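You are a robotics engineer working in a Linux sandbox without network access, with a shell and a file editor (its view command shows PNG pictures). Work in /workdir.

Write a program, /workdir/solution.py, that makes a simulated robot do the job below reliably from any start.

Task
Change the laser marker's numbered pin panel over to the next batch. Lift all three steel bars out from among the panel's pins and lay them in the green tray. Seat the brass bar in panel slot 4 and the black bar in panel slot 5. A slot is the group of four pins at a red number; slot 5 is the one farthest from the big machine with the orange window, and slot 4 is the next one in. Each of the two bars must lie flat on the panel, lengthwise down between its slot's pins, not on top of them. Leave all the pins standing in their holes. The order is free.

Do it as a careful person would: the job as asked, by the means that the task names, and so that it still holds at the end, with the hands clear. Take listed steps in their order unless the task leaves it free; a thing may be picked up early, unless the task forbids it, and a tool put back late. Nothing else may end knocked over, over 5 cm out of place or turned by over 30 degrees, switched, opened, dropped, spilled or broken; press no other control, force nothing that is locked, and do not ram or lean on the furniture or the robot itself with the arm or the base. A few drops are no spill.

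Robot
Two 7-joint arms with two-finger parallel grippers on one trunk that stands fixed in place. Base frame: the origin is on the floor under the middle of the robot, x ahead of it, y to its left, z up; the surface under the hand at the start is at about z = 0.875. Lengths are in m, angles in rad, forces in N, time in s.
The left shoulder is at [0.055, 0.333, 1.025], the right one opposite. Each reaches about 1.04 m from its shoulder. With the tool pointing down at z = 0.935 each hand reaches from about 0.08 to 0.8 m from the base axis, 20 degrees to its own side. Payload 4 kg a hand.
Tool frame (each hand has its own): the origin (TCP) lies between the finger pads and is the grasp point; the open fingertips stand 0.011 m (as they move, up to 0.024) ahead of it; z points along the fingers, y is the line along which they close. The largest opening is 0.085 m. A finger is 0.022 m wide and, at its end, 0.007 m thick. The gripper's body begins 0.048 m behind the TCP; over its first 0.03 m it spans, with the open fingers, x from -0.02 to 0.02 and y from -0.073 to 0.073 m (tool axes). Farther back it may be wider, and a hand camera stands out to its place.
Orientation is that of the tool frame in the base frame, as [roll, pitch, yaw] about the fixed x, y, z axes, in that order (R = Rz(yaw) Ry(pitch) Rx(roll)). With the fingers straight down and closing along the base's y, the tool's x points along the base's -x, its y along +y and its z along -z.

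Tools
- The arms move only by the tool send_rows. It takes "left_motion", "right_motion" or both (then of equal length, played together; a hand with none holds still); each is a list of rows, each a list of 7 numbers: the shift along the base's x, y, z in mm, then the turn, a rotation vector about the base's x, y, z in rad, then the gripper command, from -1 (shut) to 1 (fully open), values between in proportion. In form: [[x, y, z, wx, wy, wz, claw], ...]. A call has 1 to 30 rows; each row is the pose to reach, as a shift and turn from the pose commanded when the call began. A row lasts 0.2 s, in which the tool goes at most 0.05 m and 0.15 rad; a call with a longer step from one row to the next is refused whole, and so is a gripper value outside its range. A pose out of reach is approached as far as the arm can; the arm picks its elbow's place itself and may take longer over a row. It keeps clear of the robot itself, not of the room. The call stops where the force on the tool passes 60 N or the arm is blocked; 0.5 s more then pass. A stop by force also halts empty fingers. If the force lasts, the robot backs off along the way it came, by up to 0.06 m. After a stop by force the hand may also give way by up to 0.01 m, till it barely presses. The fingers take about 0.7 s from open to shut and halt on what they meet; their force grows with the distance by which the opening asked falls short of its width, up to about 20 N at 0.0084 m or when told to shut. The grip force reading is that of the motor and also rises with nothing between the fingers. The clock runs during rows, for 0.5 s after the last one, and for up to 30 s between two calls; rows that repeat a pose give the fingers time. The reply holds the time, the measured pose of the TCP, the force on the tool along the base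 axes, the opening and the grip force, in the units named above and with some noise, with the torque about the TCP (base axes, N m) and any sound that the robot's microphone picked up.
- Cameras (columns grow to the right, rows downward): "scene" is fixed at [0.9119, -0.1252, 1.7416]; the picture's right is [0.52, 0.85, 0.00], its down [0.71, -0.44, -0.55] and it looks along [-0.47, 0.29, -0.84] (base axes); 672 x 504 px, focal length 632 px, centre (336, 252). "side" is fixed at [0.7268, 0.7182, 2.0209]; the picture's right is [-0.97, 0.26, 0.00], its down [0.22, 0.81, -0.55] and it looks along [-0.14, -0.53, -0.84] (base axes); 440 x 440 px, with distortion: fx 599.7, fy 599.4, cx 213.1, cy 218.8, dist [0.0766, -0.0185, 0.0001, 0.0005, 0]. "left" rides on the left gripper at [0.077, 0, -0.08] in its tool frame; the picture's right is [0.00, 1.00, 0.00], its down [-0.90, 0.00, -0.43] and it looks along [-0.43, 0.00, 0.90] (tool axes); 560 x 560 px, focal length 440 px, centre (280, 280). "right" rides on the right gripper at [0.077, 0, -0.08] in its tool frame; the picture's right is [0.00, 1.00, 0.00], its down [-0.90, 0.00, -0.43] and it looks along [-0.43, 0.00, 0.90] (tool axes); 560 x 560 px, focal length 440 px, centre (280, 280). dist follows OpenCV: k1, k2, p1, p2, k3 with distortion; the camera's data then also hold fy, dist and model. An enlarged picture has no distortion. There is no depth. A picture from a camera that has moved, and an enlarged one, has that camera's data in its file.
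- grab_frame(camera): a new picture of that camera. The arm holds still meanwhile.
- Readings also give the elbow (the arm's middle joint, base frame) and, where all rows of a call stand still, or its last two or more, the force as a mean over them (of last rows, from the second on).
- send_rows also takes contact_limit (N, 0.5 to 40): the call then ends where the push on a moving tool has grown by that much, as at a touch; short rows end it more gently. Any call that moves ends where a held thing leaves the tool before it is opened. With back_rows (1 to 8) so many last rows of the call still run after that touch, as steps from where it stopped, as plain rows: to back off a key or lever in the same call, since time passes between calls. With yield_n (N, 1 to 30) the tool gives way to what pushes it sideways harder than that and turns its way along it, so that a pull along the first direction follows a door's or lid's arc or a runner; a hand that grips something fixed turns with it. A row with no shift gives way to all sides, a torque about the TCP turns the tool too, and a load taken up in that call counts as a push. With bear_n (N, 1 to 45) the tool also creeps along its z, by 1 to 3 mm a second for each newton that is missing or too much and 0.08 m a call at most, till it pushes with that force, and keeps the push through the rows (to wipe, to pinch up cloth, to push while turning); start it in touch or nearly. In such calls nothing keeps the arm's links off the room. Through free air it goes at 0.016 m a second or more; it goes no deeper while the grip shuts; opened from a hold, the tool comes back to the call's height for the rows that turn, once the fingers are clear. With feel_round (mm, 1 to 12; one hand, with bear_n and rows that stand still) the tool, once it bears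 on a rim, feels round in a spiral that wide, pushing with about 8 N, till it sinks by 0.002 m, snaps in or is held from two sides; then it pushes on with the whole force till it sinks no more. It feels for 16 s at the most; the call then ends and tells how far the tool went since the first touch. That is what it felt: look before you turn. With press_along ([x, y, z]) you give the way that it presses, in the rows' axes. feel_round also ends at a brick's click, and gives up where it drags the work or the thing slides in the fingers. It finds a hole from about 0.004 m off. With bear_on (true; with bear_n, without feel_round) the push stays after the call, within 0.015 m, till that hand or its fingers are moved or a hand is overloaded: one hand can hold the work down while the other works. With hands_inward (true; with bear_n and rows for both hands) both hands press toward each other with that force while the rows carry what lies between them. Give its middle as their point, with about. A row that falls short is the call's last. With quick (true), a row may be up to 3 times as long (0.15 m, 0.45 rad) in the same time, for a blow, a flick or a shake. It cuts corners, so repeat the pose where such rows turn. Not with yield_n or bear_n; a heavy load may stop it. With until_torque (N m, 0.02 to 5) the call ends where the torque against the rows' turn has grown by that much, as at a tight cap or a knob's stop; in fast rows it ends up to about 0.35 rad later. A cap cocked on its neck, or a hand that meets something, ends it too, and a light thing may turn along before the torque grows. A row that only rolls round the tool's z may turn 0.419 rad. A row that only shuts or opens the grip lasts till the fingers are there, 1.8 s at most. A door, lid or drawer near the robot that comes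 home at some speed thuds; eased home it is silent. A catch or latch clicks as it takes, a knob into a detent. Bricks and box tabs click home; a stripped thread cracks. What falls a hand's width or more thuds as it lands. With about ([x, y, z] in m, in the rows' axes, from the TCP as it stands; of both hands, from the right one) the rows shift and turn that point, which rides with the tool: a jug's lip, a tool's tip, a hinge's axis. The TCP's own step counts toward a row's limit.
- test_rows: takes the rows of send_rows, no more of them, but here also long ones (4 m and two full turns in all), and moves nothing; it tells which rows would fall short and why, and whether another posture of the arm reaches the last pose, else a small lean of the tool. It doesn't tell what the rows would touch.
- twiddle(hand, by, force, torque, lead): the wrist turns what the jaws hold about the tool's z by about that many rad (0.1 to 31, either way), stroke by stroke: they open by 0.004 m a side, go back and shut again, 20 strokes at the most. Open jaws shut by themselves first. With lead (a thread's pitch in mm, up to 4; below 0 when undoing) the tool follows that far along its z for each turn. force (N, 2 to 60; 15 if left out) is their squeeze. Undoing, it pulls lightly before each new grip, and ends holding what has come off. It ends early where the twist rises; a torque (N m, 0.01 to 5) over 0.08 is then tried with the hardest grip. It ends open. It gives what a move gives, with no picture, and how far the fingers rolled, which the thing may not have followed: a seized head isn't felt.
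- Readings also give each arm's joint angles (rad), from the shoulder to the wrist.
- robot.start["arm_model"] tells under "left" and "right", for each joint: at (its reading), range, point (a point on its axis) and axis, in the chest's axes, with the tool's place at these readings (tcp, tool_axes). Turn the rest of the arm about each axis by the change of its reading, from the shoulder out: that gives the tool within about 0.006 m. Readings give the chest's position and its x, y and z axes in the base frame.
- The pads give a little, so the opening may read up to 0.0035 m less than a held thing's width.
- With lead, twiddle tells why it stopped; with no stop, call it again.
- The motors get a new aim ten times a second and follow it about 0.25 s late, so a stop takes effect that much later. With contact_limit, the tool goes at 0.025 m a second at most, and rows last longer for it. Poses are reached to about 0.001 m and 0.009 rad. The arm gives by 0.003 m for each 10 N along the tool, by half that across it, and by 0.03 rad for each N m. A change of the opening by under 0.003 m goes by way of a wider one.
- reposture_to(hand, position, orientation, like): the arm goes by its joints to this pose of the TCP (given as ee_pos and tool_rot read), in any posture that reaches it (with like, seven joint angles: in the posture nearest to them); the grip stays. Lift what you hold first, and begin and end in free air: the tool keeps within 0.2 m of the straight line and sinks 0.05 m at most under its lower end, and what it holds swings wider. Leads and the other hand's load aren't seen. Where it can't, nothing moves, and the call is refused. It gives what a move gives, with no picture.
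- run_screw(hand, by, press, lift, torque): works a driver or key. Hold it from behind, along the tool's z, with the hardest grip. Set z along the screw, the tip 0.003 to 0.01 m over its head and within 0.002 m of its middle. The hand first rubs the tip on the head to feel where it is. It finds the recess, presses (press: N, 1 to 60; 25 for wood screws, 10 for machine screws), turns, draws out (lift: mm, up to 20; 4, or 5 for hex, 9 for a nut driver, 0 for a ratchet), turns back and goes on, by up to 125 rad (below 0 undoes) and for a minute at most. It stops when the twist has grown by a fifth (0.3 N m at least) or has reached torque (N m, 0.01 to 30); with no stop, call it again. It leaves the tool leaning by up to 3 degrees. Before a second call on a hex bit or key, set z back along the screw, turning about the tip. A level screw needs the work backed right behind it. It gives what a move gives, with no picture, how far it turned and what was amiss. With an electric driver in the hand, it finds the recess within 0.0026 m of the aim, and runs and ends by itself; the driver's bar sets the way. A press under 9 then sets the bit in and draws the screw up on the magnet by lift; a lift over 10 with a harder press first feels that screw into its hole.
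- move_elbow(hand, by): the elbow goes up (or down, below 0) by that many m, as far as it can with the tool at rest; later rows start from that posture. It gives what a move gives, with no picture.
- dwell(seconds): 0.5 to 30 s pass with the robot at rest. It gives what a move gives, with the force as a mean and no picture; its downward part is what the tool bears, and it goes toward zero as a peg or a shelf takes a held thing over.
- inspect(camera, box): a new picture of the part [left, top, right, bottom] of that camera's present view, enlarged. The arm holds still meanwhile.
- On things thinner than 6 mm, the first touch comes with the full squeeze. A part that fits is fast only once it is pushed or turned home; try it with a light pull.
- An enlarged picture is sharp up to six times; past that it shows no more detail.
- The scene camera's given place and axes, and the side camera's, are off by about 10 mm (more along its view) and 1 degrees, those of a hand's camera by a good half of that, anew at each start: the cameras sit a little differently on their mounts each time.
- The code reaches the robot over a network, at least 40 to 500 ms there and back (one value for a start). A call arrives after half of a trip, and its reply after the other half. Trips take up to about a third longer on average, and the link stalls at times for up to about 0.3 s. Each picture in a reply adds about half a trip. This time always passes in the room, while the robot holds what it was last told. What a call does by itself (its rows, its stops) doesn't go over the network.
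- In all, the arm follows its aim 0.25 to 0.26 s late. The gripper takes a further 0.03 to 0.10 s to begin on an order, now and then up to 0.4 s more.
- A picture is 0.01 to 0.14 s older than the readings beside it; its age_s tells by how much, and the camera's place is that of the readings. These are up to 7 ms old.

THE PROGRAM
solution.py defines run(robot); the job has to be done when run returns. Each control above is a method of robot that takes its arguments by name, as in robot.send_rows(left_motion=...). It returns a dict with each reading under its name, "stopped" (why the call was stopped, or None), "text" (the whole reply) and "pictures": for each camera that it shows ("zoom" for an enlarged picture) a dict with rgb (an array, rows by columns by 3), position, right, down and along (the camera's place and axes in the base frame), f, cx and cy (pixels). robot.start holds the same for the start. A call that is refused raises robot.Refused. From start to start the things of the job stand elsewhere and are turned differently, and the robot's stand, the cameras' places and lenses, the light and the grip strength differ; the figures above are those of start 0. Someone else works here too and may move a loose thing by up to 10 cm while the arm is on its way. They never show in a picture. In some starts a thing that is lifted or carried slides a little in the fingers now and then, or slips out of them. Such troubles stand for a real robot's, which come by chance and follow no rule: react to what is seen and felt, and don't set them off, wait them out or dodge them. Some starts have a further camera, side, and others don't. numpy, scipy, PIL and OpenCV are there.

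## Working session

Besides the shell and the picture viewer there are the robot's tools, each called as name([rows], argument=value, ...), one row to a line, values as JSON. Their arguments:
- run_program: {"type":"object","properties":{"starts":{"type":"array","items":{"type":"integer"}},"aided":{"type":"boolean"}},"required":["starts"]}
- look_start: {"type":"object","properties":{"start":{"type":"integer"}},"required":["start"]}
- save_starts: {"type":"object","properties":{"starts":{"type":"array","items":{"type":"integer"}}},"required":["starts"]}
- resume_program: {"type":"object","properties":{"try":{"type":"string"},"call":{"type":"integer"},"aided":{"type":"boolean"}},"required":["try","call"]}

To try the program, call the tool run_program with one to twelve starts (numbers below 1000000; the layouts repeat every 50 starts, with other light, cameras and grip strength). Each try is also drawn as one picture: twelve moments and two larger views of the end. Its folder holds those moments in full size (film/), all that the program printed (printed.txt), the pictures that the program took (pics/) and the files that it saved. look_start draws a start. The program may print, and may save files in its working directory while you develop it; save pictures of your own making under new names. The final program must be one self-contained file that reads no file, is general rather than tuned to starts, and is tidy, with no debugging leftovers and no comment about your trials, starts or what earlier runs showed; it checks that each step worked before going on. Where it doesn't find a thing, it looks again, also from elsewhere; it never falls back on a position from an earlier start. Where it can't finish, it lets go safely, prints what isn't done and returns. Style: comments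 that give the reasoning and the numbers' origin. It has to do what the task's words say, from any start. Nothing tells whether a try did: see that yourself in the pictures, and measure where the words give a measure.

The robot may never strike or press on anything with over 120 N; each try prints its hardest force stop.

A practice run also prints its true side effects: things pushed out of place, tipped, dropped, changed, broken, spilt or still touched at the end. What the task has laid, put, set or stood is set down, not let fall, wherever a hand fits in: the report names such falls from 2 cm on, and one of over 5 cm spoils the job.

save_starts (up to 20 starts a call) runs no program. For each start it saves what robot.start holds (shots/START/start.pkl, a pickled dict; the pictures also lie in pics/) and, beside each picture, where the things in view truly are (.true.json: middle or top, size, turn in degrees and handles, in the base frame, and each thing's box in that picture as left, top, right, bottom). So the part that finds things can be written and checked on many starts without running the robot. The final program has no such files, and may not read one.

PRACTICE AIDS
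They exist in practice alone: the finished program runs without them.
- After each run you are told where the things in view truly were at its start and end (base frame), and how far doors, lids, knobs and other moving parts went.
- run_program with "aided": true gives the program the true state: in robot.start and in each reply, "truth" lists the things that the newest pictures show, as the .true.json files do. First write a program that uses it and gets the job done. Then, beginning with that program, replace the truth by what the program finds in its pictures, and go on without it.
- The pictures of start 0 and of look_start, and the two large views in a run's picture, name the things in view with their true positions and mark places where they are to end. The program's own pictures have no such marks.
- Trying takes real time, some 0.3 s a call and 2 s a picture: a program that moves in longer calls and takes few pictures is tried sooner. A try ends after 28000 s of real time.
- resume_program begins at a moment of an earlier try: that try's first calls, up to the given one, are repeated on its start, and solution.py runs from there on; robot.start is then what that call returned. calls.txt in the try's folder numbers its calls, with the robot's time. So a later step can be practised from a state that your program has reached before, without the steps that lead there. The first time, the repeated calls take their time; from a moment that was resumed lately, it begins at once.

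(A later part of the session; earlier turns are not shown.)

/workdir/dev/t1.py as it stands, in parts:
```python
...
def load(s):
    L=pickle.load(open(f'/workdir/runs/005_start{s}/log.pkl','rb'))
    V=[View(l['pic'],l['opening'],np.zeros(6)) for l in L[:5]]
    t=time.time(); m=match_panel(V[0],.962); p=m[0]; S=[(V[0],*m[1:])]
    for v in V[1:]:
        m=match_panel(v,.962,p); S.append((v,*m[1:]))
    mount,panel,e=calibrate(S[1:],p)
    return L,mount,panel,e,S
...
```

View /workdir/m1.png

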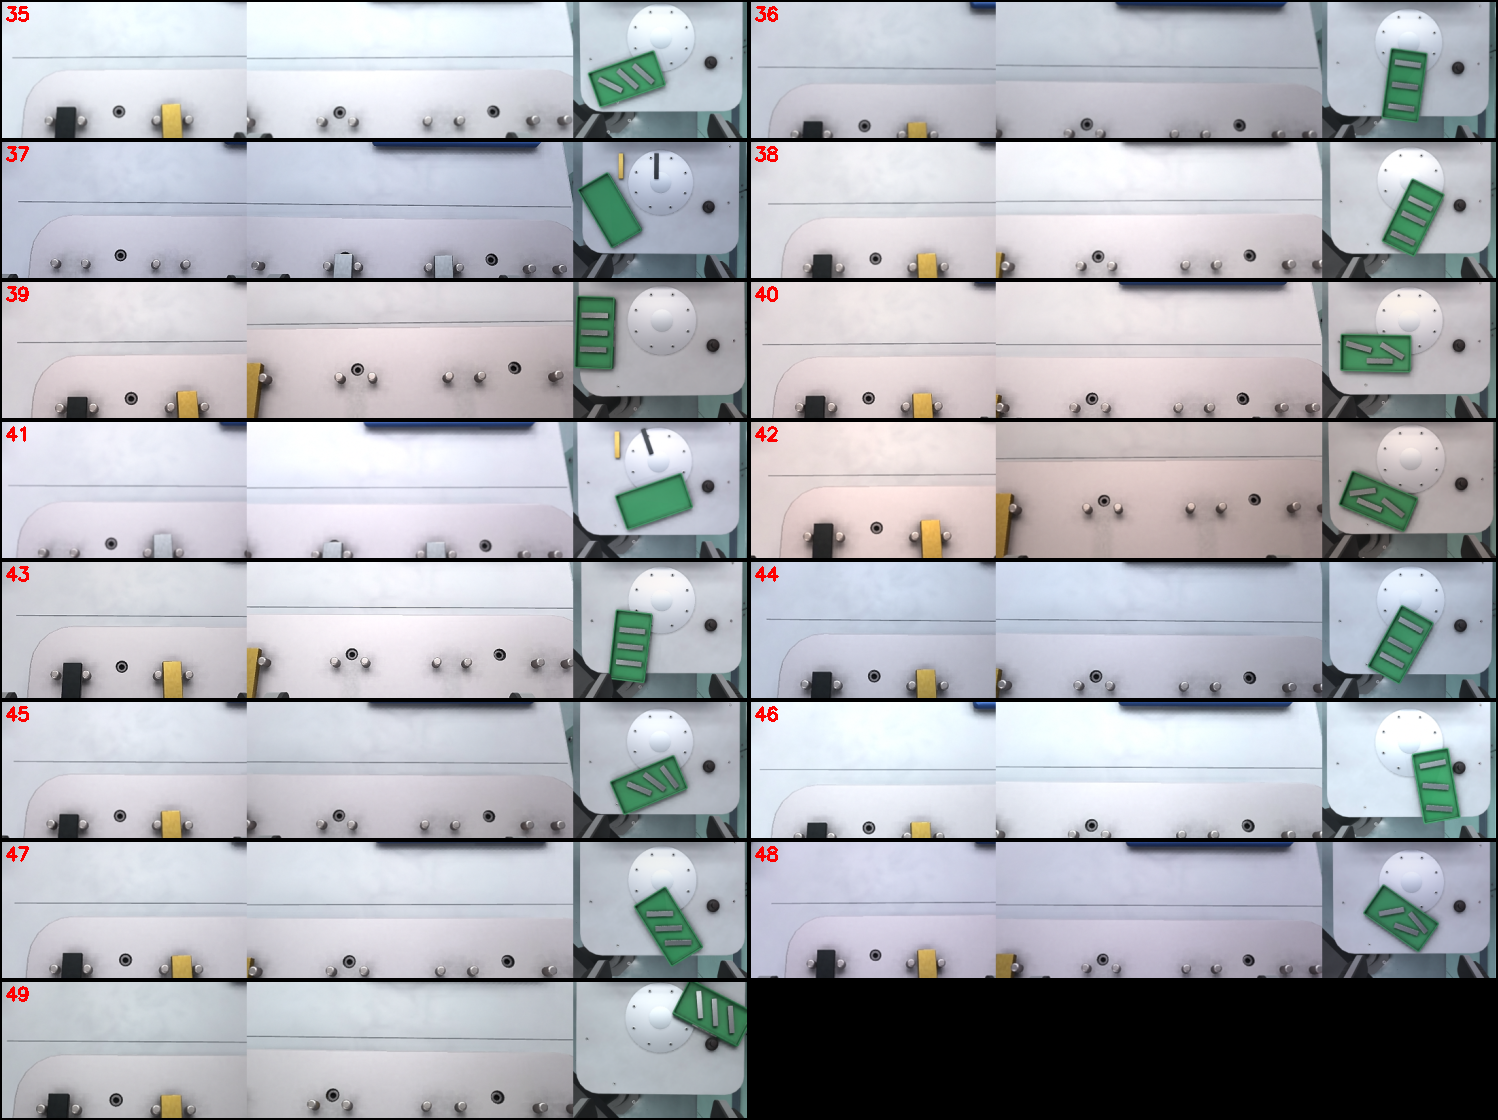

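View /workdir/runs/030_start42/film.png

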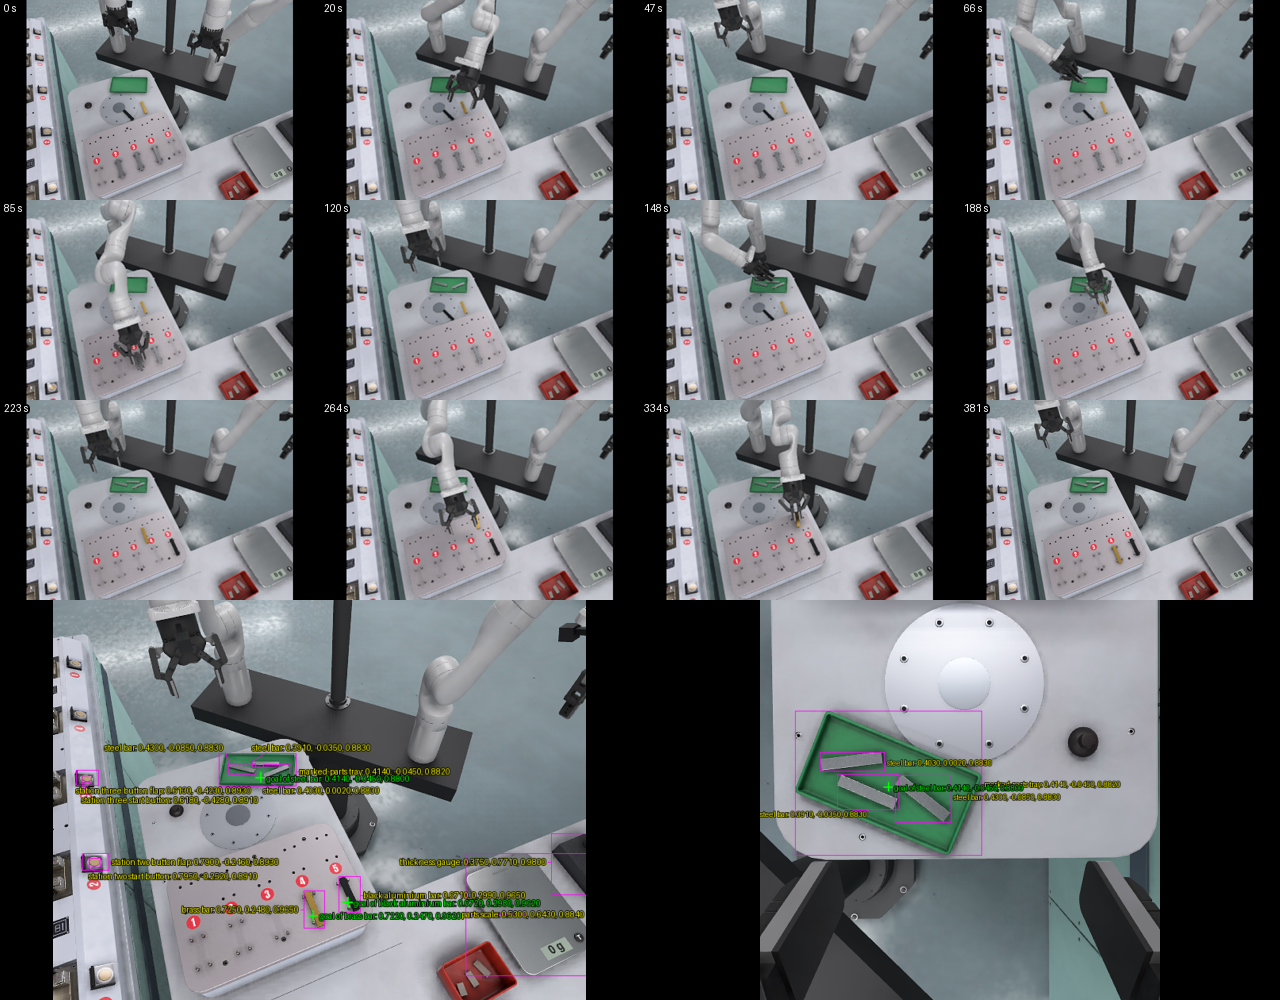

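```bash
cd /workdir/dev && python - <<'EOF'
import glob,json,numpy as np,cv2
tiles=[];sl=[]
for s in range(35,50):
    d=sorted(glob.glob(f'/workdir/runs/0[23][90]_start{s}'))[-1]
    fs=sorted(glob.glob(d+'/pics/*_right.json'))
    P=[np.array(json.load(open(f))['position']) for f in fs]
    ks=[i for i in range(len(P)-3) if np.linalg.norm(P[i]-P[7])<.02 and np.linalg.norm(P[i+1]-P[8])<.02]
    k=ks[-1]; print(s,ks,len(P))
    rd=lambda i: cv2.imread(fs[i].replace('.json','.png'))
    a,b,c=rd(k),rd(k+1),rd(k+3)
    t=np.hstack([b[270:520,120:420],a[270:520,130:560],cv2.resize(c[:440],(318,250),interpolation=cv2.INTER_AREA)])
    t=cv2.resize(t,None,fx=.55,fy=.55,interpolation=cv2.INTER_AREA)
    cv2.putText(t,str(s),(3,18),0,.6,(0,0,255),2); tiles.append(np.pad(t,((2,2),(2,2),(0,0))))
    if s in (37,42,49):
        for k in ks[1:-1]:
            t=cv2.resize(np.hstack([rd(k),rd(k+1),rd(k+2)]),None,fx=.4,fy=.4,interpolation=cv2.INTER_AREA)
            cv2.putText(t,f'{s} pic {k}',(3,18),0,.6,(0,0,255),2); sl.append(t)
cv2.imwrite('/workdir/m1.png',np.vstack([np.hstack(tiles[i:i+3]) for i in range(0,15,3)]))
if len(sl)%2: sl.append(sl[0]*0)
cv2.imwrite('/workdir/m2.png',np.vstack([np.hstack(sl[i:i+2]) for i in range(0,len(sl),2)]))
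EOF
cd ..; md5sum solution.py runs/030_start49/solution.py runs/029_start35/solution.py
```

```text
35 [7, 37] 41
36 [7, 26] 30
37 [7, 12, 38] 42
38 [7, 26] 30
39 [7, 25, 32] 36
40 [7, 26] 30
41 [7, 26] 30
42 [7, 25, 37, 51] 55
43 [7, 26] 30
44 [7, 26] 30
45 [7, 26] 30
46 [7, 26] 30
47 [7, 26] 30
48 [7, 26] 30
49 [7, 22, 42] 46
046bd2b5b1ffc90de665dae49c68cf7d  solution.py
046bd2b5b1ffc90de665dae49c68cf7d  runs/030_start49/solution.py
046bd2b5b1ffc90de665dae49c68cf7d  runs/029_start35/solution.py
```

View /workdir/m1.png

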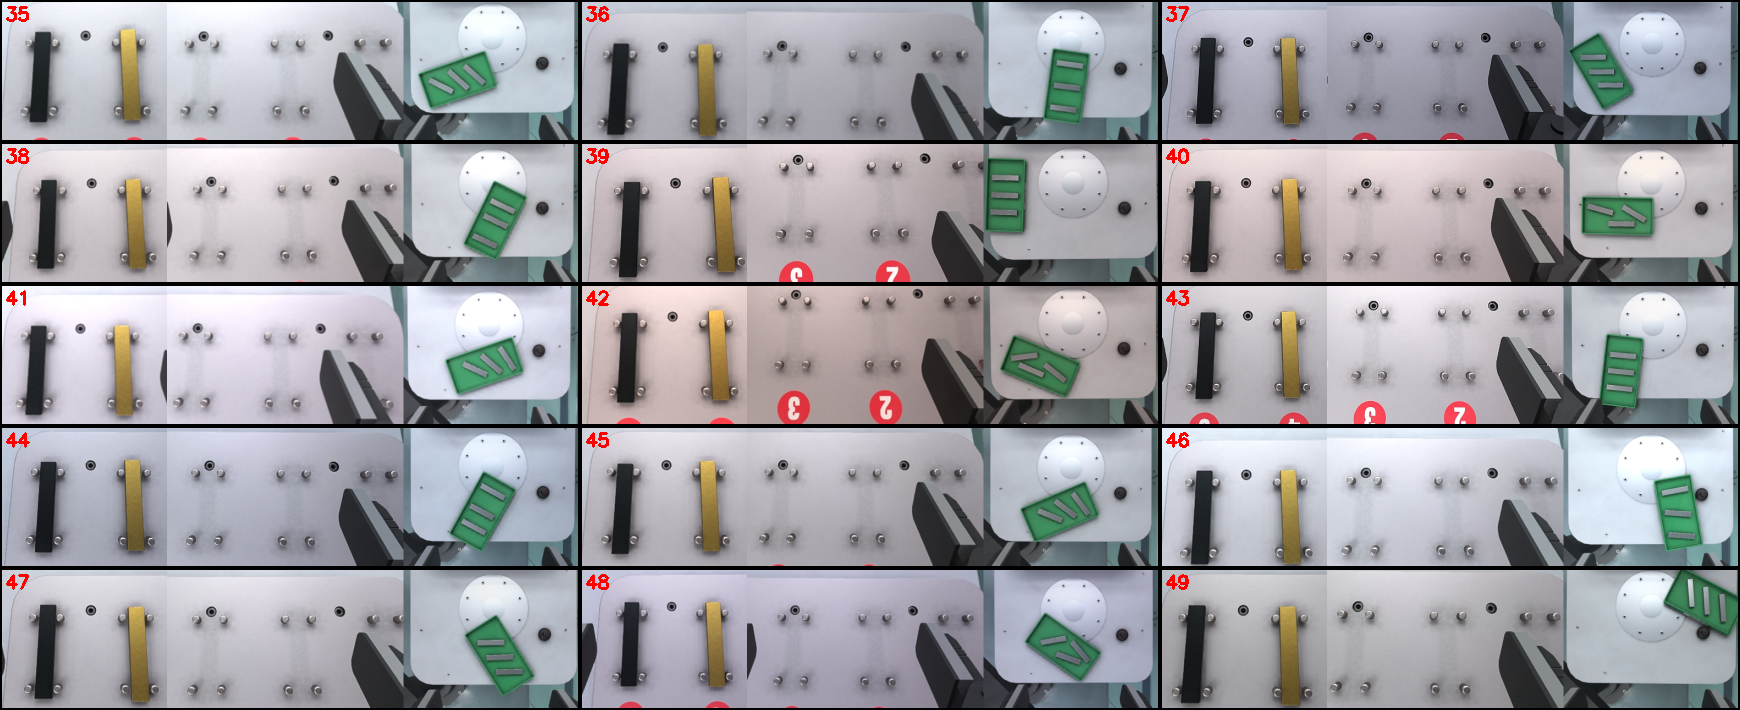

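View /workdir/m2.png

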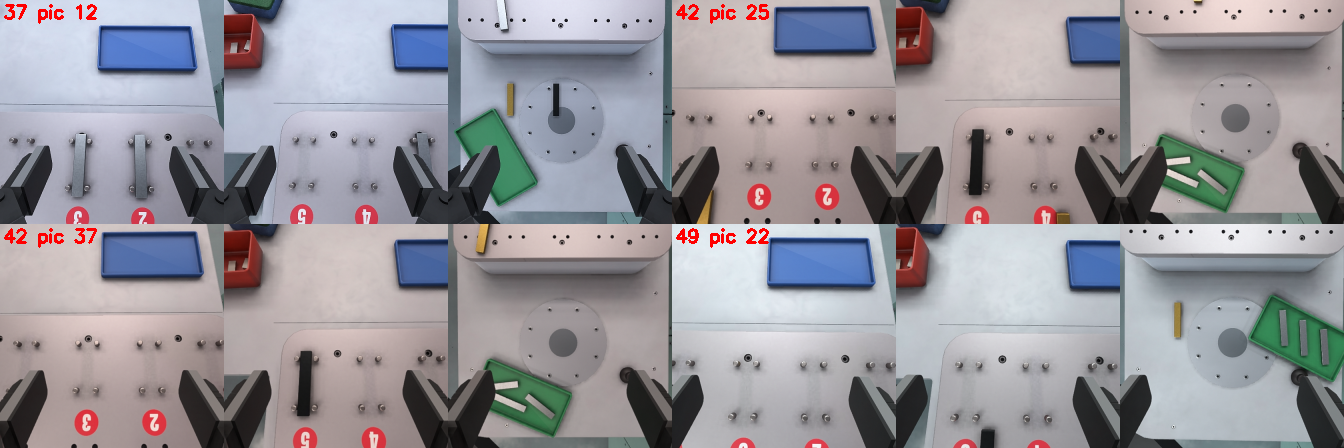

